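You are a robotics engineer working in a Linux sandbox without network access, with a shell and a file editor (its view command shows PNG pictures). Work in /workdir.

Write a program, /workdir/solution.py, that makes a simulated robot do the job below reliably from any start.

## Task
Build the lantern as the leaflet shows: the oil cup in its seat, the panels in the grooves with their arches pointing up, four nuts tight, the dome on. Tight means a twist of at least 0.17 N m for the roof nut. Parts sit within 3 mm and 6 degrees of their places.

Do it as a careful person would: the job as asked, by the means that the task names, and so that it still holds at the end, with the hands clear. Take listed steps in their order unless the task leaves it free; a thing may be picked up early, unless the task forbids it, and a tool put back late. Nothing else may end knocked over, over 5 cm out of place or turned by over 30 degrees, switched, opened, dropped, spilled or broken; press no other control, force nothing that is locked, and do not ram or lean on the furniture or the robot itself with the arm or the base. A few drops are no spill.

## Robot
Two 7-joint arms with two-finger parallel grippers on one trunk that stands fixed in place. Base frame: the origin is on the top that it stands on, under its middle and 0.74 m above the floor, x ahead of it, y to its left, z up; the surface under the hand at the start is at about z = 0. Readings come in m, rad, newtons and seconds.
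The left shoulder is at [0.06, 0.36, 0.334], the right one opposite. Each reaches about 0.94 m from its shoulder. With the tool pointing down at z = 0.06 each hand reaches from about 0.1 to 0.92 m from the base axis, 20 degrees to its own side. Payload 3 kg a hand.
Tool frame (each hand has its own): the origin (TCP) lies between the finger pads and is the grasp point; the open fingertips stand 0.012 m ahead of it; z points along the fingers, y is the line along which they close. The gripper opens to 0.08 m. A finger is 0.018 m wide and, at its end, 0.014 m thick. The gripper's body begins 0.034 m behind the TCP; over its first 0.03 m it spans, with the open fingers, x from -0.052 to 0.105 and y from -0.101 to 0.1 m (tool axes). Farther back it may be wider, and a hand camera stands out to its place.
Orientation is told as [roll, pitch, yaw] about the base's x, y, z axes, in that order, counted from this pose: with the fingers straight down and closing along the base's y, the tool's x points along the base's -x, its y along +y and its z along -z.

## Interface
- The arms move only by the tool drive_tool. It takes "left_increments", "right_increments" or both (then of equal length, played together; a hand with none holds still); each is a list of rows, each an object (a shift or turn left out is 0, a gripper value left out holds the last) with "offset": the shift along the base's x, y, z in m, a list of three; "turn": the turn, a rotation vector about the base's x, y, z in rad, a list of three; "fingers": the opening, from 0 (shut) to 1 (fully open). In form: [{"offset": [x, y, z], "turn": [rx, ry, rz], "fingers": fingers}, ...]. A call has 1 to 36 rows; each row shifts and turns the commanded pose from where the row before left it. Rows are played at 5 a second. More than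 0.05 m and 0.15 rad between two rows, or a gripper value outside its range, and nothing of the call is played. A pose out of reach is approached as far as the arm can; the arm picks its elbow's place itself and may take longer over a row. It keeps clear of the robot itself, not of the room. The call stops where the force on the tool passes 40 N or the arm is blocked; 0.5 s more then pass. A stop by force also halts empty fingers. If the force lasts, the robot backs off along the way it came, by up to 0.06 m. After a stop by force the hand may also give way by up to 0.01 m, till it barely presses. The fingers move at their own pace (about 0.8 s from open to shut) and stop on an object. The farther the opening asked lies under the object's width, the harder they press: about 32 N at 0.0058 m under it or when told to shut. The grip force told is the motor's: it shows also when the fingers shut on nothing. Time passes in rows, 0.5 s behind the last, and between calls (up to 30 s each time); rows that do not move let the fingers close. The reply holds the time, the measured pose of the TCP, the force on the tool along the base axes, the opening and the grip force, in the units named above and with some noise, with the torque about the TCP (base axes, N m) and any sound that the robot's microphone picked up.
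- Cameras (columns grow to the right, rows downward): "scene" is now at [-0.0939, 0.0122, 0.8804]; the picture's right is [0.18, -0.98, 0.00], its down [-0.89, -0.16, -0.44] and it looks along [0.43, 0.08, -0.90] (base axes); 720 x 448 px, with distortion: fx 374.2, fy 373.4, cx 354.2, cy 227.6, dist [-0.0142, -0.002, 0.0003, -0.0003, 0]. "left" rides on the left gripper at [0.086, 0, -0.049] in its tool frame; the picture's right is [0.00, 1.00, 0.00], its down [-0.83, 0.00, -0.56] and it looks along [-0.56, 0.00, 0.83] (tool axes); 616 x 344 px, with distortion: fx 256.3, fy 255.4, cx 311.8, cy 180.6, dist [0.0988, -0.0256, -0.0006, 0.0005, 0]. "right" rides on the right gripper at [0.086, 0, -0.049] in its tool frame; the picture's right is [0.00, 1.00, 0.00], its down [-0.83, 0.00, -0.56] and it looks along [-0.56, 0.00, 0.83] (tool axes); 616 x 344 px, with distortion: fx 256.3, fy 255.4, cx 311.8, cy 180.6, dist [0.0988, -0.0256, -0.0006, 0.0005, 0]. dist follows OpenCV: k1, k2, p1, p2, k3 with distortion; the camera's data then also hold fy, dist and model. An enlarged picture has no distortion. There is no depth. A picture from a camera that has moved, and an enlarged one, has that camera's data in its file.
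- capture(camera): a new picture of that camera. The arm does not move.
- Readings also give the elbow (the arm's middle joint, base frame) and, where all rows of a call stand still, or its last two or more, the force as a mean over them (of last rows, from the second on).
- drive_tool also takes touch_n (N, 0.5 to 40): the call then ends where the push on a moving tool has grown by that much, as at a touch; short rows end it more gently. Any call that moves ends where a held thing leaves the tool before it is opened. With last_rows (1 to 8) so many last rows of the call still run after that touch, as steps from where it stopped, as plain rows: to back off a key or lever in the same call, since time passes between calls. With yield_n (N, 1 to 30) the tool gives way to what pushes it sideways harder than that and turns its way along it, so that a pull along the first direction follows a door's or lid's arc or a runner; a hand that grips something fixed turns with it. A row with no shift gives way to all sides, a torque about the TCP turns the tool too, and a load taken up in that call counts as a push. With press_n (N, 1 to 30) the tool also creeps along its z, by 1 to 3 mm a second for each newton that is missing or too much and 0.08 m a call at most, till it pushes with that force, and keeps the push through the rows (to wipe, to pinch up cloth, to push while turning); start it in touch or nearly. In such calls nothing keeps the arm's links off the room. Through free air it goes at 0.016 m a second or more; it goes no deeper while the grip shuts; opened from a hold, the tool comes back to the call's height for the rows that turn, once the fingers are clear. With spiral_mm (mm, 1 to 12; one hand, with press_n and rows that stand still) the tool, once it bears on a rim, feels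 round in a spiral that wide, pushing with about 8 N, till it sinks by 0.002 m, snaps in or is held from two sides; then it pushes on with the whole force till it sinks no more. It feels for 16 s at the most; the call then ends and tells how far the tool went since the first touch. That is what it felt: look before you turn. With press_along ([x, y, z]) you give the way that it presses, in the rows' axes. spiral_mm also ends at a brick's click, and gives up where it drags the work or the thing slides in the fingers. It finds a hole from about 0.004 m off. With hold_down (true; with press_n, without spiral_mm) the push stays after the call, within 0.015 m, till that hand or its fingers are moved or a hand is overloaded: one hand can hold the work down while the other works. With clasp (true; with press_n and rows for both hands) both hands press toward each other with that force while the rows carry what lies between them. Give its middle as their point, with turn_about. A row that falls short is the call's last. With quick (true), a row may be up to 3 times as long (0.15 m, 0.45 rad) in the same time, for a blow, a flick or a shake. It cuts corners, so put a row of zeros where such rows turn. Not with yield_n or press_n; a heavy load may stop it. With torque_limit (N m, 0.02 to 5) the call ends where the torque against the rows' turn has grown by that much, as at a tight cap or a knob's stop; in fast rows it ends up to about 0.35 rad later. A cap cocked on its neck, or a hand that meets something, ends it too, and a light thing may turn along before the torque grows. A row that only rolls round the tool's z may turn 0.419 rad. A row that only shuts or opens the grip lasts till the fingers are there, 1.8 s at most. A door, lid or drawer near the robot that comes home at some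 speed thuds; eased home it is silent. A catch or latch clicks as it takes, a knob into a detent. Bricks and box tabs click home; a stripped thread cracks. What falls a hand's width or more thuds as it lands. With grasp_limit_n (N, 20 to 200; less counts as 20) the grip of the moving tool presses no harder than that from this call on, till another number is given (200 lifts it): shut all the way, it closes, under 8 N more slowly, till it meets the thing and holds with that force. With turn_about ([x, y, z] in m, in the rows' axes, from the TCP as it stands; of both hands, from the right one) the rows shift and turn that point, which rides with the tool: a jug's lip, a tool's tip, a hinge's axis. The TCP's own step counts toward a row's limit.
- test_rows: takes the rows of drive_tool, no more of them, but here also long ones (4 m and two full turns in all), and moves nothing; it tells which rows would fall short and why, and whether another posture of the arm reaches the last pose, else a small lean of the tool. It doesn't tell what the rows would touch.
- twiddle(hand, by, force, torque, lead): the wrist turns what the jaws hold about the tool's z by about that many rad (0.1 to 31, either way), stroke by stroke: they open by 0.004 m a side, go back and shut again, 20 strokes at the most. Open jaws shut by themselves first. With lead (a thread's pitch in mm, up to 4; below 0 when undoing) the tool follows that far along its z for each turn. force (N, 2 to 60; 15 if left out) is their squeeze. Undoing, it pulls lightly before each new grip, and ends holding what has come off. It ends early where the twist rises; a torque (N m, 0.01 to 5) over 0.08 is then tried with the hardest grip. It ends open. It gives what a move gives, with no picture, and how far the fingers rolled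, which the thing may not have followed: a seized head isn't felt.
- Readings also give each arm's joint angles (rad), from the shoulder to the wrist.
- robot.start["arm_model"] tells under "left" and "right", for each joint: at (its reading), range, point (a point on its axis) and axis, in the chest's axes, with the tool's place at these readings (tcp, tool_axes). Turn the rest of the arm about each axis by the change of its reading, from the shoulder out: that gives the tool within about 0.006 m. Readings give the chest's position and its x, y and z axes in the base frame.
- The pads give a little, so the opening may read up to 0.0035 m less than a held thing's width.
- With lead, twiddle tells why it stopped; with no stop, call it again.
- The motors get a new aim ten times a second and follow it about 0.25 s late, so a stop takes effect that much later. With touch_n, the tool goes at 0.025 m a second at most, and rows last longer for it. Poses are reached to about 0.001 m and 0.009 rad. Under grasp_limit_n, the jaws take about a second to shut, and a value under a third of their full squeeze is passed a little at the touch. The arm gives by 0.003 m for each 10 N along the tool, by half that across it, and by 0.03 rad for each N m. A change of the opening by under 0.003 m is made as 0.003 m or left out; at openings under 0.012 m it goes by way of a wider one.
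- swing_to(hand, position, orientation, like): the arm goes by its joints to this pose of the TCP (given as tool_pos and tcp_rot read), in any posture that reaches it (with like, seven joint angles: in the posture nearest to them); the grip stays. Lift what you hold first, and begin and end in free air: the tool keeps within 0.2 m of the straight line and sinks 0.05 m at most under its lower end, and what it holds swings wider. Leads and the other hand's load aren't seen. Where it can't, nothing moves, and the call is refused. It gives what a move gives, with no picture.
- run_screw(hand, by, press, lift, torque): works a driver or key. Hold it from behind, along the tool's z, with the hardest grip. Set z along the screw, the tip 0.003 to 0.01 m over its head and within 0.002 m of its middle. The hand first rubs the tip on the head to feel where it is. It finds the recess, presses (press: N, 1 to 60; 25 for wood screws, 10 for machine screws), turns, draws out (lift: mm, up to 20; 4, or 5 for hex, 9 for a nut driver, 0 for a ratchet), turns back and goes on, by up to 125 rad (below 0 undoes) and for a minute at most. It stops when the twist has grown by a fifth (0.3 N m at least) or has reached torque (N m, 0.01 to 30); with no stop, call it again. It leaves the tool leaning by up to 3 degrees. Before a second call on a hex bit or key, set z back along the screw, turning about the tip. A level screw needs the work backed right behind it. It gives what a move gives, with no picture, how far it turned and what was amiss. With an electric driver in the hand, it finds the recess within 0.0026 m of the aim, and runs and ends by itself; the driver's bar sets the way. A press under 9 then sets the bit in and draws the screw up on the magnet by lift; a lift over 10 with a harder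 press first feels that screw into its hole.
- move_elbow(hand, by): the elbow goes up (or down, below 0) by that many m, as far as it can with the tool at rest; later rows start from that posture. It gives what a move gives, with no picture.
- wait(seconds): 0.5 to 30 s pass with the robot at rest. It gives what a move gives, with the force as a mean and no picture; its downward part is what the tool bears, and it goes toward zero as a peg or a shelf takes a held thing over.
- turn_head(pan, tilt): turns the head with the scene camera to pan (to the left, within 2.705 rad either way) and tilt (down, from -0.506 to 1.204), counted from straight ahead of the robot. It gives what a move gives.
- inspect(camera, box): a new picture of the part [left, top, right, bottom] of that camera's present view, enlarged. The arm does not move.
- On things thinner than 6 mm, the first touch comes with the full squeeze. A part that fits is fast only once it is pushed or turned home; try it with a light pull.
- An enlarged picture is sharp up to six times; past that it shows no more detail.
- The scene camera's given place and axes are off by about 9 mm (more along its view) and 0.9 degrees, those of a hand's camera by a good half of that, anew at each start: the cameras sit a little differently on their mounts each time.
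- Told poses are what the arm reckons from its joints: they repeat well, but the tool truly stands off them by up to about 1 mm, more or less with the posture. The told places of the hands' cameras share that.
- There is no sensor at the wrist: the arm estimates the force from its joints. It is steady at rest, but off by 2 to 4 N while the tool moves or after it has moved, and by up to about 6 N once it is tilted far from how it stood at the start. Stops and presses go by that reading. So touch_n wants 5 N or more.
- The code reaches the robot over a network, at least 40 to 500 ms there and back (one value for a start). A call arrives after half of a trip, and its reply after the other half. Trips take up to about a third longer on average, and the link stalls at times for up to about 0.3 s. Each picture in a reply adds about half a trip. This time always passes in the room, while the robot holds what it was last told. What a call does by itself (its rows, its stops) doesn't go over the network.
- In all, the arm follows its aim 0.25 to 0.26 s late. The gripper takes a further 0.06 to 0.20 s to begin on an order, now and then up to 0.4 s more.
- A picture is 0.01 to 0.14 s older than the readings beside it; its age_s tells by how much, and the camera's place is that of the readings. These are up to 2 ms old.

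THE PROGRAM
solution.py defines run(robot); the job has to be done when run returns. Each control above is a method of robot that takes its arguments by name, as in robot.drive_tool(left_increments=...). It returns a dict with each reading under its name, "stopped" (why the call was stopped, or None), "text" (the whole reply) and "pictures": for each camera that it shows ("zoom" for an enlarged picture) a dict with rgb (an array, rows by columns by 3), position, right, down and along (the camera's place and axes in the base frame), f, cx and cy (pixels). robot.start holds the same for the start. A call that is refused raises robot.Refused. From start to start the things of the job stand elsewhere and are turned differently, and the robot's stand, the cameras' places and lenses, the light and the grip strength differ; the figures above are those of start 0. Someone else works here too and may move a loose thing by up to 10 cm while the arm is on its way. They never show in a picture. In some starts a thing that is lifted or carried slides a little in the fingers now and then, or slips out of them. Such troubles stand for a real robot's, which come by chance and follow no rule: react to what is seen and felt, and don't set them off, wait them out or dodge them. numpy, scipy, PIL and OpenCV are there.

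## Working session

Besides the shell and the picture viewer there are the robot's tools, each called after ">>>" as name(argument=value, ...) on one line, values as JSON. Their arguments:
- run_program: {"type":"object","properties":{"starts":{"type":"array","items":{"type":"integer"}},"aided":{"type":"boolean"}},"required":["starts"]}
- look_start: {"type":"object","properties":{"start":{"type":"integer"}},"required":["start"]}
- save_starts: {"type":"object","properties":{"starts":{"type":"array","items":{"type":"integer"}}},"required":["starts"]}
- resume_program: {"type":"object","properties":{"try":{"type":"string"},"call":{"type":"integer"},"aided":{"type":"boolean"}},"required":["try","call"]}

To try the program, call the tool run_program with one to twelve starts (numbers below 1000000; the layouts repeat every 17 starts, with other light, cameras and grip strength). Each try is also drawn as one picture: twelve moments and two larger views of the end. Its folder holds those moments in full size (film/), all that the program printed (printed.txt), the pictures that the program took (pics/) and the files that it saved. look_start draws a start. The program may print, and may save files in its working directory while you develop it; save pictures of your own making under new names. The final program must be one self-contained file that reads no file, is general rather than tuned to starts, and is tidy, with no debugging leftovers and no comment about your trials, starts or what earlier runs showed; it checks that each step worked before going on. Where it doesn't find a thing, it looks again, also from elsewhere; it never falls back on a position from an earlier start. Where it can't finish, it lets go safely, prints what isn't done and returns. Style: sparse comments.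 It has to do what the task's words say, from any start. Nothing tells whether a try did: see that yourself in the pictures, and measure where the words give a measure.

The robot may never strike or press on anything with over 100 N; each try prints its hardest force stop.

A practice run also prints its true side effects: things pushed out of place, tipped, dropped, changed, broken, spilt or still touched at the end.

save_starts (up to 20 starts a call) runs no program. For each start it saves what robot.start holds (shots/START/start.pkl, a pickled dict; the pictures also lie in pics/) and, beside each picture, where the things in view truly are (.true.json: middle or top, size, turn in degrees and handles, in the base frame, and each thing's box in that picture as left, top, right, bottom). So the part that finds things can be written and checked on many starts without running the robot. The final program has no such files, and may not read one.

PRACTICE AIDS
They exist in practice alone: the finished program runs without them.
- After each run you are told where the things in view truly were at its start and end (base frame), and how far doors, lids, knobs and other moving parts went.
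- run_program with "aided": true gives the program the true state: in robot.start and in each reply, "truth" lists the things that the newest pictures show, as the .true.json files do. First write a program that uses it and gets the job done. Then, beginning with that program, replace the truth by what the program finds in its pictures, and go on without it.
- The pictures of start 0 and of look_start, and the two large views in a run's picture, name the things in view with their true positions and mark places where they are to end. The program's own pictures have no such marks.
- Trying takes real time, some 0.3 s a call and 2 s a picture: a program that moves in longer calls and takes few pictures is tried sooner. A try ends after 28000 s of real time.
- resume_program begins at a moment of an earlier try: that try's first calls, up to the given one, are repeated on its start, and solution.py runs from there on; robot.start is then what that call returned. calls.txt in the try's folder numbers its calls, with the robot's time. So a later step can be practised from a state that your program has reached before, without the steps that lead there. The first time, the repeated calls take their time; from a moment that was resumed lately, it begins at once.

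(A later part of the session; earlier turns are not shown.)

```bash
cd /workdir && cat src/c_vision.py
```

```text
# ---------------------------------------------------------------- vision

def blur(image, sigma):
    return cv2.GaussianBlur(image, (0, 0), sigma)


def grow(mask, pixels):
    size = 2 * int(abs(pixels)) + 1
    disc = cv2.getStructuringElement(cv2.MORPH_ELLIPSE, (size, size))
    return (cv2.dilate if pixels > 0 else cv2.erode)(mask.astype(np.uint8), disc) > 0


def spread_over(sizes, count):
    """Even samples of pieces of these sizes: each one's piece, and how far along it it lies."""
    marks = (np.arange(count) + 0.5) * sizes.sum() / max(count, 1)
    index, part = np.divmod(np.interp(marks, np.r_[0, np.cumsum(sizes)], np.arange(len(sizes) + 1)), 1)
    return index.astype(int), part


class View:
    """An enlarged (and so undistorted) picture with the pose of its camera."""

    def __init__(self, picture, mount=SAME):
        self.pose = frame(picture['position'], [picture[axis] for axis in ('right', 'down', 'along')]) @ mount
        self.focal = picture['f']
        self.centre = np.array([picture['cx'], picture['cy']]) - 0.5
        self.size = np.array(picture['rgb'].shape[1::-1])
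        self.rgb = picture['rgb'].astype(np.float32)
        self.image = np.sqrt(blur(self.rgb, 0.8) + 8)
        self.fingers, self.wood, self.grains = [], np.zeros(2), {}

    def project(self, points):
        local = (points - self.pose[:3, 3]) @ self.pose[:3, :3]
        return local[..., :2] / np.maximum(local[..., 2:], 0.01) * self.focal + self.centre

    def ground(self, pixels, z=0.):
        rays = np.insert((pixels - self.centre) / self.focal, 2, 1, -1) @ self.pose[:3, :3].T
        return self.pose[:3, 3] + rays * (z - self.pose[2, 3]) / np.minimum(rays[..., 2:], -1e-3)

    def shows(self, pixels, border=4):
        return np.all((pixels > border) & (pixels < self.size - 1 - border), -1)

    def scale(self, point):
        """Pixels to the metre at that point."""
        return self.focal / max((point - self.pose[:3, 3]) @ self.pose[:3, 2], 0.01)

    def outline(self, things, scale=1., pad=0):
        """Mask of what the things cover."""
        mask = np.zeros(np.round(self.size[::-1] * scale).astype(int) + 2 * pad, np.uint8)
        for thing in things:
            pose = thing.pose
            for piece in thing.shape.pieces:
                pixels = (np.clip(self.project(apply(pose, piece)), -5000, 5000) + 0.5) * scale - 0.5 + pad
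                cv2.fillConvexPoly(mask, cv2.convexHull((8 * pixels).astype(np.int32)), 1, shift=3)
        return mask > 0

    def tints(self):
        level = np.log(blur(self.rgb, 1.) + 10)
        return level[..., :2] - level[..., 1:]

    def masks(self):
        """Where the picture shows brass or pale wood, and where the dark table."""
        red, yellow = np.moveaxis(self.tints() - self.wood, 2, 0)
        brass = yellow - 0.8 * red > 0.13
        brass &= yellow > 0
        glint = self.rgb.min(2) > 200
        brass |= glint & grow(brass, 6)
        return brass, ~brass & (red > -0.13)

    def grain(self, sigma):
        """Direction of the picture's edges as cosine and sine of twice the angle."""
        if not self.grains:
            dx, dy = (cv2.Sobel(self.image, -1, *order, scale=1 / 8) for order in ((1, 0), (0, 1)))
            xx, yy, xy = (dx * dx).mean(2), (dy * dy).mean(2), (dx * dy).mean(2)
            self.grains[0] = np.dstack([xx - yy, 2 * xy]) / (xx + yy + 0.04)[..., None]
        if sigma not in self.grains:
            self.grains[sigma] = blur(self.grains[0], sigma)
        return self.grains[sigma]

    def hidden(self, points, things):
        eye, hidden = self.pose[:3, 3], np.zeros(len(points), bool)
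        for thing in things + self.fingers:
            back = inv(thing.pose)
            start, rays = apply(back, eye), (points - eye) @ back[:3, :3].T
            for planes in thing.shape.planes:
                slope = rays @ planes[:, :3].T
                cut = -(planes[:, :3] @ start + planes[:, 3] + 0.15 * MM) / np.where(slope == 0, 1e-12, slope)
                hidden |= np.where(slope < 0, cut, 0).max(1) < np.where(slope >= 0, cut, 1).min(1)
        return hidden

    def contour(self, things, others=(), count=500):
        """Points on the visible edges of the things, and the edges' directions."""
        ends = []
        for thing in things:
            pose, edges = thing.pose, thing.shape.edges
            sight = apply(inv(pose), self.pose[:3, 3]) - edges[:, 0]
            front = np.einsum('ekd,ed->ek', edges[:, 2:], sight) > 0
            ends.append(apply(pose, edges[np.where(thing.shape.sharp, front.any(1), front.sum(1) == 1), :2]))
        points, ways = self.dots(np.vstack(ends), 4 * count)
        seen = np.flatnonzero(~self.hidden(points, list(things) + list(others)))
        seen = seen[::len(seen) // count + 1]
        return points[seen], ways[seen]

    def dots(self, ends, count):
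        lengths = norm(np.diff(self.project(ends), axis=1)[:, 0], axis=1).clip(1e-6, 2000)
        index, part = spread_over(lengths, int(lengths.sum() / 2.5))
        start, end = ends[index].swapaxes(0, 1)
        points = start + part[:, None] * (end - start)
        keep = np.flatnonzero(self.shows(self.project(points)))
        keep = keep[::len(keep) // count + 1]
        return points[keep], unit(end - start)[keep]

    def motion(self, points, ways, axes, spread):
        """Pixels, edge normals and how the pixels move with each of the six freedoms."""
        pixels, local = self.project(points), apply(inv(axes), points)
        moves = [np.tile(axis, (len(points), 1)) for axis in np.eye(3)] + [np.cross(axis, local) for axis in np.eye(3)]
        rates = [(self.project(points + 1e-5 * move @ axes[:3, :3].T) - pixels) * 1e5 for move in moves]
        normals = unit(self.project(points + 1e-5 * ways) - pixels) @ [[0, -1], [1, 0]]
        return pixels, normals, np.stack(rates, 2) * spread

    def search(self, pixels, normals, rates):
        """The move within the spread that lays most of the contour on edges of its direction."""
        pixels, normals, rates = (part[::len(pixels) // 200 + 1] for part in (pixels, normals, rates))
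        twice = np.c_[normals[:, 0] ** 2 - normals[:, 1] ** 2, 2 * normals.prod(1)].astype(np.float32)
        span = np.sqrt(np.mean(np.einsum('nd,ndk->nk', normals, rates) ** 2, 0)) + 1e-9
        moves = np.vstack([np.zeros(6), RANDOM.uniform(-1, 1, (2500, 6))])
        for sigma in (6, 3, 1.5, 1):
            if sigma > 1 and sigma > span.max() / 4:
                continue
            for _ in range(2):
                spots = (pixels + (moves @ rates.reshape(-1, 6).T).reshape(len(moves), -1, 2)).astype(np.float32)
                score = np.einsum('mnd,nd->m', cv2.remap(self.grain(sigma), spots, None, cv2.INTER_LINEAR), twice)
                best = moves[np.argsort(-score * (1 - 0.02 * np.sum(moves ** 2, 1)))[:40]]
                jitter = RANDOM.normal(size=(800, 6)) * np.minimum(0.7 * sigma / span, 0.3)
                moves = np.vstack([best, np.clip(np.tile(best, (20, 1)) + jitter, -1, 1)])
        return moves[0]

    def snap(self, pixels, normals, window):
        """Distance along each normal to the picture's edge, and that edge's weight."""
        steps = np.arange(-window - 1, window + 1.1, 0.5)
        line = pixels[:, None] + steps[:, None] * normals[:, None]
        side = (normals @ [[0, 1], [-1, 0]])[:, None]
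        values = sum(cv2.remap(self.image, (line + k * side).astype(np.float32), None, cv2.INTER_LINEAR,
                               borderMode=cv2.BORDER_REPLICATE) for k in (-1.5, 0, 1.5)) / 3
        slope = np.sqrt(np.mean((values[:, 2:] - values[:, :-2]) ** 2, 2))
        before, here, after = slope[:, :-2], slope[:, 1:-1], slope[:, 2:]
        peaks = here * ((here >= before) & (here >= after))
        at = np.arange(len(pixels)), np.argmax(peaks * np.exp(-(steps[2:-2] / window) ** 2), 1)
        fine = (before - after)[at] / np.minimum((before + after - 2 * here)[at], -1e-6)
        return steps[2:-2][at[1]] + 0.25 * np.clip(fine, -1, 1), peaks[at] ** 2 / (peaks[at] ** 2 + 0.02)

    def align(self, points, ways, axes, spread, search=True):
        """The move that lays a contour on the picture, and the share of it that finds an edge.

        The spread bounds the shifts along and the turns about the given axes.
        """
        if len(points) < 30:
            return SAME, 0.
        state = self.search(*self.motion(points, ways, axes, spread)) if search else np.zeros(6)
        grain = max(1., 0.15 * MM * self.scale(points.mean(0)))
        for window in (3, 3, 2, 2, 2, 0):
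            move = axes @ shift(*(state * spread)[:3]) @ spin(*(state * spread)[3:]) @ inv(axes)
            if window:
                pixels, normals, rates = self.motion(apply(move, points), ways @ move[:3, :3].T, axes, spread)
                error, weight = self.snap(pixels, normals, window * grain)
                weight = weight * self.shows(pixels) * np.exp(-(error / (0.7 * window * grain)) ** 2)
                rows = np.einsum('nd,ndk->nk', normals, rates)
                prior = 20 * grain ** 2
                state = state + np.linalg.solve(rows.T * weight @ rows + prior * np.eye(6),
                                                rows.T @ (weight * error) - prior * state)
        return move, float(weight.mean())

    def fit(self, thing, axes, spread, others=(), whole=True):
        """Moves the thing to where the picture shows it; tells how well it fits there."""
        things = thing.family() if whole else [thing]
        others = [other for other in others if other not in things]
        for search in (True, False):
            move, support = self.align(*self.contour(things, others), axes, np.array(spread), search)
            thing.move(move @ thing.pose)
            axes = move @ axes
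        return support

    def evidence(self, known):
        """1 where the picture shows a part that is not a known one, -1 where the table, else 0."""
        brass, table = self.masks()
        margin = 2 + 0.003 * self.scale(self.ground(self.size / 2))
        return (brass & ~grow(self.outline(known), margin)) - table.astype(np.float32) * ~self.outline(self.fingers)

    def blobs(self, known):
        """Bounds, middle and size in square metres of the unexplained things on the table."""
        evidence = self.evidence(known)
        count, labels, stats, middles = cv2.connectedComponentsWithStats(grow(evidence > 0, 1).astype(np.uint8))
        for label in 1 + np.argsort(-stats[1:, 4]):
            area = stats[label, 4] / self.scale(self.ground(middles[label], 0.015)) ** 2
            around = grow(labels == label, 6) & ~grow(labels == label, 2) if area > 2e-4 else None
            if around is not None and np.mean(evidence[around] < 0) > 0.35:
                yield np.array([stats[label, :2], stats[label, :2] + stats[label, 2:4]]), middles[label], area

    def match(self, thing, middle, evidence, scale, pad):
        """Slides a thing over the table to where its outline covers the most of a blob."""
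        centre = cloud(thing.family()).mean(0)
        for _ in range(2):
            step = self.ground(middle, centre[2]) - centre
            thing.move(shift(*step) @ thing.pose)
            centre = centre + step
            mask = self.outline(thing.family(), scale, pad)
            left, top, width, height = cv2.boundingRect(grow(mask, 3).astype(np.uint8))
            if not mask.any():
                return -np.inf
            stencil = (1.5 * mask - 0.5 * grow(mask, 3))[top:top + height, left:left + width]
            score = cv2.matchTemplate(evidence, stencil.astype(np.float32), cv2.TM_CCORR)
            rows, columns = np.indices(score.shape)
            score[np.hypot(rows - top, columns - left) > 40] = -np.inf
            _, best, _, (column, row) = cv2.minMaxLoc(score)
            middle = middle + np.array([column - left, row - top]) / scale
        thing.move(shift(*(self.ground(middle, centre[2]) - centre)) @ thing.pose)
        return best

    def identify(self, middle, wanted, known):
        """Which of the wanted things a blob shows best, and its pose; None if it shows none."""
        evidence, pad = self.evidence(known), 40
        scale = min(1., 550 / self.scale(self.ground(middle, 0.015)))
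        small = np.pad(cv2.resize(evidence, None, fx=scale, fy=scale, interpolation=cv2.INTER_AREA), pad)
        found = []
        for thing in {thing.kind: thing for thing in wanted}.values():
            before = thing.pose
            for rest in [SAME] * (thing.kind not in MARKS) + [LYING['nut']] * (thing.kind == 'nut'):
                tried, period = [], 360 if thing.load or rest is not SAME else 90 * (thing.kind not in ROUND)
                for yaw in np.arange(0, period or 1, 15):
                    thing.move(spin(z=yaw * DEG) @ rest)
                    tried.append((self.match(thing, middle, small, scale, pad), thing.pose))
                for _, pose in sorted(tried, key=lambda pair: -pair[0])[:2]:
                    thing.move(pose)
                    mask, whole = self.outline(thing.family()), self.shows(self.project(cloud(thing.family())), -15).all()
                    if whole and evidence[mask].sum() > 0.4 * mask.sum():
                        axes = shift(*cloud([thing]).mean(0))
                        support = self.fit(thing, axes, [0.008, 0.008, 0, 0, 0, 0.25 * bool(period)], known)
                        mask = self.outline(thing.family())
                        around = evidence[grow(mask, 5 / scale) & ~grow(mask, 2 / scale)]
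                        merit = support * evidence[mask].mean() * np.mean(around <= 0)
                        found.append((merit * np.sqrt(mask.sum()) * (merit > 0.33), thing, thing.pose, merit, support))
            thing.move(before)
        self.found = found
        best = max(found, key=lambda entry: entry[0], default=(0,))
        return best[1:3] if best[0] > 0 else None


class Search:
    """Finds a fallen part, however it lies, in several views of one place."""

    def __init__(self, views, thing, known):
        self.views, self.thing, self.known, self.maps = views, thing, known, []
        shape = thing.shape
        self.middle = (shape.points.min(0) + shape.points.max(0)) / 2
        lengths = norm(shape.edges[:, 1] - shape.edges[:, 0], axis=1)
        index, part = spread_over(lengths, 400 if thing.kind in ROUND else 80)
        edges, self.sharp = shape.edges[index].astype(np.float32), shape.sharp[index] & (thing.kind not in ('nut', 'dome'))
        self.points = (edges[:, 0] + part[:, None] * (edges[:, 1] - edges[:, 0]) - self.middle).astype(np.float32)
        self.ways, self.normals = unit(edges[:, 1] - edges[:, 0]), edges[:, 2:]
        hull = ConvexHull(shape.points)
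        corners = shape.points[hull.simplices] - self.middle
        index, _ = spread_over(norm(np.cross(*(corners[:, 1:] - corners[:, :1]).swapaxes(0, 1)), axis=1), 120)
        self.skin = np.einsum('nk,nkd->nd', RANDOM.dirichlet([1, 1, 1], len(index)), corners[index]).astype(np.float32)
        self.facing = hull.equations[index, :3].astype(np.float32)
        for view in views:
            pixels = 0.004 * view.scale(view.ground(view.size / 2))
            explained = np.zeros(view.size[::-1], bool)
            explained[tuple(view.project(view.contour(known, count=4000)[0]).round().astype(int).T[::-1])] = True
            explained = grow(explained, 0.3 * pixels + 1) | grow(view.outline(view.fingers), pixels)
            evidence = view.evidence(known)
            solid = grow(grow(evidence > 0, 0.6 * pixels), -0.6 * pixels)
            self.maps.append((np.dstack([view.grain(0) * ~explained[..., None],
                                         np.where(solid, 1, 1.5 * np.minimum(evidence, 0))]).astype(np.float32), explained))

    def score(self, axes, middles, sigma):
        """How well edges and body agree with the pictures, blurred by sigma, for many poses."""
        total, some = 0, slice(None, None, 1 + 2 * (sigma > 0.0045 and len(self.points) > 100))
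        for view, (image, _) in zip(self.views, self.maps):
            pixels = max(1., sigma * view.scale(middles.mean(0)))
            turn = (axes.swapaxes(1, 2) @ view.pose[:3, :3]).astype(np.float32)
            place = ((middles - view.pose[:3, 3]) @ view.pose[:3, :3]).astype(np.float32)[:, None]

            def sample(points, layers):
                local = points @ turn + place
                flat = local[..., :2] / local[..., 2:]
                spots = (flat * view.focal + view.centre).astype(np.float32)
                return flat, cv2.remap(layers, spots, None, cv2.INTER_LINEAR)

            points = self.points[some]
            flat, values = sample(points, blur(image[..., :2], pixels) * np.float32(0.8 * pixels))
            ways = self.ways[some] @ turn
            dx, dy = np.moveaxis(ways[..., :2] - flat * ways[..., 2:], 2, 0)
            eye = -(place @ turn.swapaxes(1, 2))[:, 0]
            a, b = (eye @ normal.T > np.sum(normal * points, 1) for normal in self.normals[some].swapaxes(0, 1))
            length = np.hypot(dx, dy) + 1e-6
            seen = np.where(self.sharp[some], a | b, a ^ b) * length
            agree = ((dy * dy - dx * dx) * values[..., 0] - 2 * dx * dy * values[..., 1]) / length ** 2
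            total += np.sum(seen * agree.clip(-1, 1), 1) / (seen.sum(1) + 1)
            covered = sample(self.skin, blur(image[..., 2], 0.6 * pixels))[1]
            total += 2 * np.mean(covered * np.abs(unit(eye) @ self.facing.T), 1)
        return total

    def scatter(self, spot, boxes, count):
        """Random ways to lie near the spot, on the table or on other things."""
        rests = np.array(RESTS[self.thing.kind])[:, :3, :3]
        spreads = RANDOM.choice([0, 0.1, 0.3, 1.2], count)[:, None]
        axes = (Rotation.from_rotvec(RANDOM.uniform(0, 2 * np.pi, (count, 1)) * [0, 0, 1])
                * Rotation.from_rotvec(spreads * RANDOM.normal(size=(count, 3)))).as_matrix() @ RANDOM.choice(rests, count)
        middles = np.c_[spot[:2] + RANDOM.normal(0, 0.05, (count, 2)), np.zeros(count)]
        points = self.skin[::3] @ axes.swapaxes(1, 2) + middles[:, None]
        rises = height(points, boxes) - points[..., 2]
        lowest = rises[np.arange(count), points[..., 2].argmin(1)]
        middles[:, 2] = np.where(np.arange(count) % 2, lowest, rises.max(1))
        return axes, middles

    def candidates(self, spot, boxes):
        """A few distinct poses that fit the pictures."""
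        found, levers = [], np.sqrt(np.sum(self.points ** 2, 1)[:, None] - self.points ** 2).max(0)
        for _ in range(3):
            axes, middles = self.scatter(spot, boxes, 12000)
            for sigma in MM * np.array([6, 5, 4, 3, 2.5, 2, 1.5, 1.2, 1, 0.8]):
                sunk = np.maximum(-(self.points @ axes[:, 2].T + middles[:, 2]).min(0) - 0.002, 0)
                order = np.argsort(100 * sunk - self.score(axes, middles, sigma))
                niches = np.c_[middles / 0.012, 1.5 * axes[:, :, 2]].round()[order]
                best = order[np.sort(np.unique(niches, axis=0, return_index=True)[1])[:int(1.5e4 * sigma)]]
                leaders = [frame(middles[k], axes[k].T) @ shift(*-self.middle) for k in best[:4]]
                best = np.tile(np.r_[best, order[:15]], (30, 1))
                steps = sigma * RANDOM.normal(size=(*best.shape, 6)) * RANDOM.uniform(0.2, 1.5, (*best.shape, 1))
                steps[0] = 0
                best, steps = best.ravel(), steps.reshape(-1, 6)
                axes = axes[best] @ Rotation.from_rotvec(steps[:, 3:] / levers).as_matrix()
                middles = middles[best] + steps[:, :3]
            found += leaders
        return found

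    def merit(self, pose, play):
        """Fits the part within this play of a pose; tells how well the pictures show it there."""
        thing, turn = self.thing, play / np.abs(self.points).max()
        thing.move(pose)
        for view in self.views * 2:
            spread = np.array([play] * 3 + [turn] * 2 + [turn * (thing.kind not in ROUND)])
            move, _ = view.align(*view.contour([thing], self.known, 250), thing.pose @ shift(*self.middle), spread, False)
            thing.move(move @ thing.pose)
        weights, covered, union = [np.zeros(60)], 0, 30
        for view, (image, explained) in zip(self.views, self.maps):
            points, ways = view.contour([thing], self.known, 2000)
            if len(points):
                pixels, normals, _ = view.motion(points, ways, SAME, np.zeros(6))
                error, weight = view.snap(pixels, normals, 2)
                fresh = ~explained[tuple(pixels.round().astype(int).T[::-1])]
                weights.append((weight * np.exp(-(error / 1.5) ** 2))[fresh])
                mask = view.outline([thing])
                near = grow(mask, 0.008 * view.scale(thing.pose[:3, 3]))
                covered += image[..., 2][mask].sum()
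                union += np.sum(mask | near & (image[..., 2] > 0))
        self.parts = np.concatenate(weights).mean(), covered / union
        return np.concatenate(weights).mean() + 0.5 * covered / union


def turn_right_way(views, thing, known):
    """Swaps head and foot of a post or panel if its marks say so; tells whether they did."""
    kind, flips = MARKS[thing.kind]
    others, supports = [other for other in known if other is not thing], []
    for flip in flips:
        marks = Thing(kind, thing.pose @ flip)
        supports.append(sum(view.align(*view.contour([marks], others + [thing]), marks.pose,
                                       MM * np.array([0.5, 0.5, 1, 0, 0, 0]))[1] for view in views))
    thing.move(thing.pose @ flips[np.argmax(supports)])
    return np.argmax(supports) > 0
```

```bash
cd /workdir && cat src/d_arm.py
```

```text
# ---------------------------------------------------------------- arms

REST = np.array([0, -0.75, 0, 2., 0, np.pi - 1.25, 0])
# The most that each joint turns in one swing.
PACES = np.array([1, 1, 1, 1.2, 1.2, 1.2, 3])


def hand_balls(opening):
    """Balls (x, y, z, radius) that fill the hand in the tool frame; the fingers come first."""
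    half = opening / MM / 2
    balls = [(x, side * (half + out), z, r) for side in (-1, 1)
             for x, out, z, r in ((-2, 7, 4.5, 7.5), (2, 7, 4.5, 7.5), (0, 9, -8, 9), (0, 16, -24, 11))]
    balls += [(0, y, -53, 19) for y in range(-84, 85, 21)] + [(0, y, -76, 31) for y in range(-72, 73, 36)]
    balls += [(93, 0, -63, 14), (70, 0, -74, 20), (42, 0, -76, 22), (-37, 0, -61, 18)]
    return MM * np.array(balls)


def filling(thing):
    """Balls (x, y, z, radius) that fill a part in its own frame."""
    balls = []
    for x, y, _, low, high in thing.shape.bulk:
        half = np.array([x, y, (high - low) / 2])
        radius = np.clip(half.min(), 0.008, 0.015)
        spans = [np.linspace(-1, 1, 1 + int(np.ceil(h / 0.012))) * h for h in np.maximum(half - radius, 0)]
        balls += [(*at + [0, 0, (low + high) / 2], radius) for at in np.stack(np.meshgrid(*spans), -1).reshape(-1, 3)]
    return np.array(balls)


def placed(poses, balls):
    return balls[:, :3] @ np.swapaxes(poses[..., :3, :3], -1, -2) + poses[..., None, :3, 3]


class Chain:
    """Kinematics of an arm, for many postures at once."""

    def __init__(self, model, chest):
        self.zero = np.array(model['at'])
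        self.low, self.high = np.transpose(model['range'])
        self.points, self.axes = np.add(model['point'], chest), unit(np.array(model['axis']))
        self.tip = frame(np.add(model['tcp'], chest), model['tool_axes'])
        self.cross = np.cross(np.eye(3), self.axes[:, None])
        self.mirror = np.sign(self.axes[0, 2]) ** np.arange(1, 8)
        (_, shoulder, _, elbow, wrist, _, flange), a = self.points, self.axes * self.mirror[:, None]
        balls = [(0, shoulder + s * a[1], 0.062) for s in (-0.07, 0, 0.07)]
        balls += [(2, shoulder + s * a[2], 0.062) for s in (0.1, 0.18, 0.25)]
        balls += [(3, elbow + s * a[3], 0.06) for s in (-0.055, 0, 0.055)]
        balls += [(4, wrist - s * a[4] + t * a[5], r) for s, t, r in
                  ((0.3, 0, 0.062), (0.23, 0, 0.06), (0.15, 0.06, 0.045), (0.08, 0.075, 0.045), (0, 0.075, 0.055))]
        balls += [(5, wrist, 0.056)] + [(5, flange - s * a[6], 0.052) for s in (0.135, 0.09, 0.04)]
        self.link = np.array([ball[0] for ball in balls])
        self.centres = np.array([[*ball[1], 1] for ball in balls])
        self.radii = np.array([ball[2] for ball in balls])

    def links(self, joints):
        angle = (joints - self.zero)[..., None, None]
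        turn = np.eye(3) + np.sin(angle) * self.cross + (1 - np.cos(angle)) * (self.cross @ self.cross)
        links = np.tile(SAME, turn.shape[:-2] + (1, 1))
        links[..., :3, :3] = turn
        links[..., :3, 3] = self.points - (turn @ self.points[..., None])[..., 0]
        for k in range(1, 7):
            links[..., k, :, :] = links[..., k - 1, :, :] @ links[..., k, :, :]
        return links

    def tool(self, joints):
        return self.links(joints)[..., 6, :, :] @ self.tip

    def balls(self, joints):
        return (self.links(joints)[..., self.link, :3, :] @ self.centres[..., None])[..., 0]

    def jacobian(self, joints):
        links = self.links(joints)
        tool = links[:, 6] @ self.tip
        axes = (links[..., :3, :3] @ self.axes[..., None])[..., 0]
        points = (links[..., :3, :3] @ self.points[..., None])[..., 0] + links[..., :3, 3]
        return tool, np.concatenate([np.cross(axes, tool[:, None, :3, 3] - points), 0.3 * axes], 2).swapaxes(1, 2)

    def solve(self, joints, goals, rounds=8):
        """The postures near the given ones that reach the goals, and whether they do."""
        for _ in range(rounds):
            tool, rates = self.jacobian(joints)
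            way, turn = gap(tool, goals)
            error = np.c_[way, 0.3 * turn]
            across = rates.swapaxes(1, 2)
            step = (across @ np.linalg.solve(rates @ across + 2e-4 * np.eye(6), error[..., None]))[..., 0]
            step /= np.maximum(1, np.abs(step).max(1, keepdims=True) / 0.5)
            joints = np.clip(joints + step, self.low + 0.05, self.high - 0.05)
        return joints, norm(error, axis=1) < 5e-4

    def guesses(self, goals):
        """A rough posture for each goal, with the elbow swung at random."""
        joints = np.tile([0, 0.1, 0, 2.1, 0, 0.95, 0], (len(goals), 1))
        way = goals[:, :3, 3] - self.points[1]
        swing = RANDOM.normal(0, 0.8, len(goals))
        joints[:, 0], joints[:, 2] = np.arctan2(way[:, 1], way[:, 0]) + swing, -swing
        joints[:, [1, 4]] += RANDOM.normal(0, 0.4, (len(goals), 2))
        joints *= self.mirror
        tools = self.tool(joints)
        joints[:, 6] = self.mirror[6] * np.sum(gap(tools, goals)[1] * tools[:, :3, 2], 1)
        middle = (self.low[6] + self.high[6]) / 2 + RANDOM.normal(0, 0.4, len(goals))
        joints[:, 6] = (joints[:, 6] - middle + np.pi) % (2 * np.pi) + middle - np.pi
        return np.clip(joints, self.low + 0.1, self.high - 0.1)


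class Arm:
    """One arm with its hand and camera."""

    def __init__(self, name, cell):
        self.name, self.cell, self.load = name, cell, []
        self.chain = Chain(cell.readings['arm_model'][name], cell.readings['chest position'])
        self.mount, self.wood, self.barred = SAME, np.zeros(2), []
        self.pinch, self.width, self.patience = None, 0., 0
        self.lens = cell.readings['pictures'][name]
        self.eye = inv(self.pose) @ View(self.lens).pose

    def reading(self, key):
        return np.array(self.cell.readings[f'{self.name}_{key}'])

    @property
    def pose(self):
        pose = shift(*self.reading('tool_pos'))
        pose[:3, :3] = Rotation.from_euler('xyz', self.reading('tcp_rot')).as_matrix()
        return pose @ FINGERS_DOWN

    @property
    def joints(self):
        return self.reading('joint angles')

    @property
    def opening(self):
        return float(self.reading('opening'))

    def look(self, points=None, margin=0.01):
        """A picture enlarged round the points, or of the whole view."""
        size = np.array(self.lens['rgb'].shape[1::-1])
        low, high = np.zeros(2), size
        if points is not None:
            local = apply(inv(self.pose @ self.eye @ self.mount), points)
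            depth = np.maximum(local[:, 2:], 0.02)
            flat = np.vstack([local[:, :2] - margin, local[:, :2] + margin]) / np.vstack([depth, depth])
            pixels = flat * self.lens['f'] + [self.lens['cx'], self.lens['cy']]
            low, high = np.clip([pixels.min(0), pixels.max(0)], 0, size)
            half = size / 2 * np.clip(np.max((high - low) / size), 1 / 6, 1)
            middle = np.clip((low + high) / 2, half, size - half)
            low, high = middle - half, middle + half
        box = [int(round(edge)) for edge in (*low, *high)]
        view = View(self.cell.call('inspect', camera=self.name, box=box)['pictures']['zoom'], self.mount)
        view.wood = self.wood
        view.fingers = [Thing('finger', self.pose @ side @ shift(y=self.opening / 2)) for side in turns(2)]
        return view

    def calibrate(self):
        """Finds how the camera sits on its mount from its view of the open fingers."""
        self.grip(0.08)
        edges = apply(self.pose, np.vstack([PAD_EDGES, PAD_EDGES * [1, -1, 1]]))
        for _ in range(3):
            view = self.look(edges.reshape(-1, 3), 0.016 if self.mount is SAME else 0.005)
            told = view.pose @ inv(self.mount)
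            for spread in np.outer([1, 1 / 2, 1 / 3], [0.01, 0.01, 0.018, 0.03, 0.03, 0.03]):
                move, support = view.align(*view.dots(edges, 500), frame(self.pose[:3, 3], told[:3, :3].T), spread)
                view.pose = inv(move) @ view.pose
            if support > 0.85:
                self.mount = inv(told) @ view.pose
                return
        raise Trouble(f'the {self.name} camera does not show the fingers clearly')

    def drive(self, rows, **options):
        reply = self.cell.call('drive_tool', **{self.name + '_increments': rows}, **options)
        return reply['stopped']

    def grip(self, opening):
        self.drive([{'fingers': min(1., opening / 0.08)}])

    def go(self, goal, step=0.04, opening=None, touch=None):
        """Moves the tool straight to a pose. With touch, tells whether it met something first."""
        way, turn = gap(self.pose, goal)
        count = int(np.clip(np.ceil(max(norm(way) / step, norm(turn) / 0.13)), 1, 36))
        rows = [{'offset': (way / count).tolist(), 'turn': (turn / count).tolist()} for _ in range(count)]
        if opening is not None:
            rows[0]['fingers'] = min(1., opening / 0.08)
        stopped = self.drive(rows, **({'touch_n': touch} if touch else {}))
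        if stopped and touch and 'force' in stopped:
            return True
        way, turn = gap(self.pose, goal)
        if stopped or norm(way) > 0.005 or norm(turn) > 0.04:
            self.barred.append(goal)
            raise Trouble(stopped or f'the {self.name} hand fell short of its goal')
        return False

    def rise(self, height, **options):
        return self.go(shift(z=height) @ self.pose, **options)

    def swing(self, joints):
        """Goes to a posture by the joints; if that is refused, the tool is driven along the first part of the way."""
        pose = self.chain.tool(joints)
        angles = Rotation.from_matrix((pose @ FINGERS_DOWN)[:3, :3]).as_euler('xyz')
        for between in np.linspace(self.joints, joints, 4)[1:]:
            try:
                stopped = self.cell.call('swing_to', hand=self.name, position=pose[:3, 3].tolist(),
                                         orientation=angles.tolist(), like=joints.tolist())['stopped']
            except Trouble:
                self.go(self.chain.tool(between))
                continue
            if stopped or np.abs(self.joints - joints).max() > 0.2:
                raise Trouble(stopped or f'the {self.name} arm came to another posture than planned')
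            return

    def room(self, joints, boxes, their_joints):
        """Clearance of each of the arm's balls from the room, the other arm and its own upper end."""
        chain, other = self.chain, self.cell.other(self).chain
        balls = chain.balls(joints)
        room = np.minimum(distance(balls, boxes), balls[..., 2]) - chain.radii
        room[..., :3] = np.inf
        hand = hand_balls(0.08)
        theirs = np.vstack([other.balls(their_joints), placed(other.tool(their_joints), hand)])
        apart = cdist(balls.reshape(-1, 3), theirs) - np.r_[other.radii, hand[:, 3]]
        room = np.minimum(room, apart.min(1).reshape(room.shape) - chain.radii - 0.02)
        ends = np.concatenate([balls[..., -7:, :], placed(chain.tool(joints), hand)], -2)
        own = np.min([norm(ends - balls[..., [k], :], axis=-1) for k in range(6)], 0) - 0.062
        own = np.minimum(own, distance(ends, self.cell.columns))
        return np.concatenate([room, own - np.r_[chain.radii[-7:], hand[:, 3]]], -1)

    def rate(self, paths, opening, spare=()):
        """Cost of each path of tool poses (inf if it can't be done), and the posture at its last pose."""
        if not len(paths):
            return np.zeros(0), np.zeros((0, 7))
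        boxes, hand, chain = self.cell.boxes(spare), hand_balls(opening), self.chain
        spots = placed(paths, hand)
        room = np.minimum(distance(spots, boxes), spots[..., 2]) - hand[:, 3]
        room = np.minimum(room, distance(spots, self.cell.columns) - hand[:, 3] - 0.008)
        room[..., :8] += 0.004 * (spots[..., :8, 2] < 0.03) * (room[..., :8] > 0.002)
        room = room.min((1, 2))
        costs, postures = np.full(len(paths), np.inf), np.zeros((len(paths), 7))
        free = np.flatnonzero(room > 0.002)
        if not len(free):
            return costs, postures
        tries = int(np.clip(500 // len(free), 8, 60))
        index = np.repeat(free, tries)
        joints = chain.solve(chain.guesses(paths[index, 0]), paths[index, 0], 14)[0]
        worst = np.zeros(len(index))
        for k in range(paths.shape[1]):
            joints, reached = chain.solve(joints, paths[index, k], 6)
            limit = np.minimum(joints - chain.low, chain.high - joints).min(1)
            clear = self.room(joints, boxes, REST).min(1)
            supple = np.linalg.svd(chain.jacobian(joints)[1], compute_uv=False)[:, -1]
            cost = (3 * np.maximum(0.35 - limit, 0) + 15 * np.maximum(0.06 - clear, 0)
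                    + 20 * np.maximum(0.09 - supple, 0) + 0.05 * np.sum(joints[:, [2, 4]] ** 2, 1))
            fair = reached & (limit > 0.09) & (clear > 0.01) & (np.abs(joints[:, [2, 4]]).max(1) < 1.7)
            worst = np.maximum(worst, np.where(fair, cost, np.inf))
        worst += 0.03 * np.abs(joints - self.joints)[:, :6].max(1)
        best = np.arange(len(free)) * tries + worst.reshape(-1, tries).argmin(1)
        costs[free], postures[free] = worst[best] + 40 * np.maximum(0.015 - room[free], 0), joints[best]
        for pose in self.barred:
            apart = np.abs(paths - pose)
            costs += 1.5 * np.any((apart[..., 3].max(-1) < 0.04) & (apart[..., :3].max((-1, -2)) < 0.25), 1)
        return costs, postures

    def route(self, start, goal):
        """The shortest chain of postures between which hand, load and arm stay clear and the tool nearly upright."""
        chain, boxes, ends = self.chain, self.cell.boxes(), np.array([start, goal])
        balls = np.vstack([hand_balls(self.opening)] + [np.c_[placed(thing.place, filling(thing)), filling(thing)[:, 3]]
                                                        for thing in self.load])

        def room(joints):
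            spots = placed(chain.tool(joints), balls)
            return np.c_[np.minimum(distance(spots, boxes + self.cell.columns), spots[..., 2]) - balls[:, 3],
                         self.room(joints, boxes, self.cell.other(self).joints)]

        def clear(joints):
            return np.all(room(joints) > least, 1) & (tilt_of(chain.tool(joints)) < steepest)

        least, steepest = np.minimum(room(ends).min(0) - 0.004, 0.022), tilt_of(chain.tool(ends)).max() + 0.6
        over = np.vstack([chain.solve(ends, shift(z=up) @ chain.tool(ends))[0] for up in (0.05, 0.13)])
        others = over[2] + RANDOM.uniform(0, 1, (200, 1)) * (over[3] - over[2])
        others += RANDOM.uniform(0, 1, (200, 1)) ** 2 * (REST - others) * [1, 1, 1, 1, 1, 1, 0]
        others += RANDOM.uniform(0, 0.4, (200, 1)) * RANDOM.normal(size=(200, 7))
        others = np.vstack([over, np.clip(others, chain.low + 0.15, chain.high - 0.15)])
        stops = np.vstack([ends, others[clear(others)]])
        lengths, checked = 0.4 + cdist(stops / PACES, stops / PACES), set()
        for _ in range(400):
            before = dijkstra(lengths, indices=1, return_predecessors=True)[1]
            path = [0]
            while path[-1] != 1 and before[0] >= 0:
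                path.append(before[path[-1]])
            for a, b in set(zip(path, path[1:])) - checked:
                if clear(np.linspace(stops[a], stops[b], 2 + int(np.abs(stops[b] - stops[a]).max() / 0.04))).all():
                    checked.add((a, b))
                else:
                    lengths[a, b] = lengths[b, a] = np.inf
            if before[0] >= 0 and checked >= set(zip(path, path[1:])):
                return stops[path]
        raise Trouble(f'no clear way for the {self.name} arm')

    def travel(self, goal):
        """Swings to a posture by a clear route."""
        if np.abs(goal - self.joints).max() > 0.02:
            stops = self.route(self.joints, goal)
            for a, b in zip(stops, stops[1:]):
                for joints in np.linspace(a, b, int(np.ceil(np.max(np.abs(b - a) / PACES))) + 1)[1:]:
                    self.swing(joints)

    def park(self, roll=None):
        self.travel(np.r_[REST[:6], np.clip(self.joints[6], -2.5, 1) if roll is None else roll])
```

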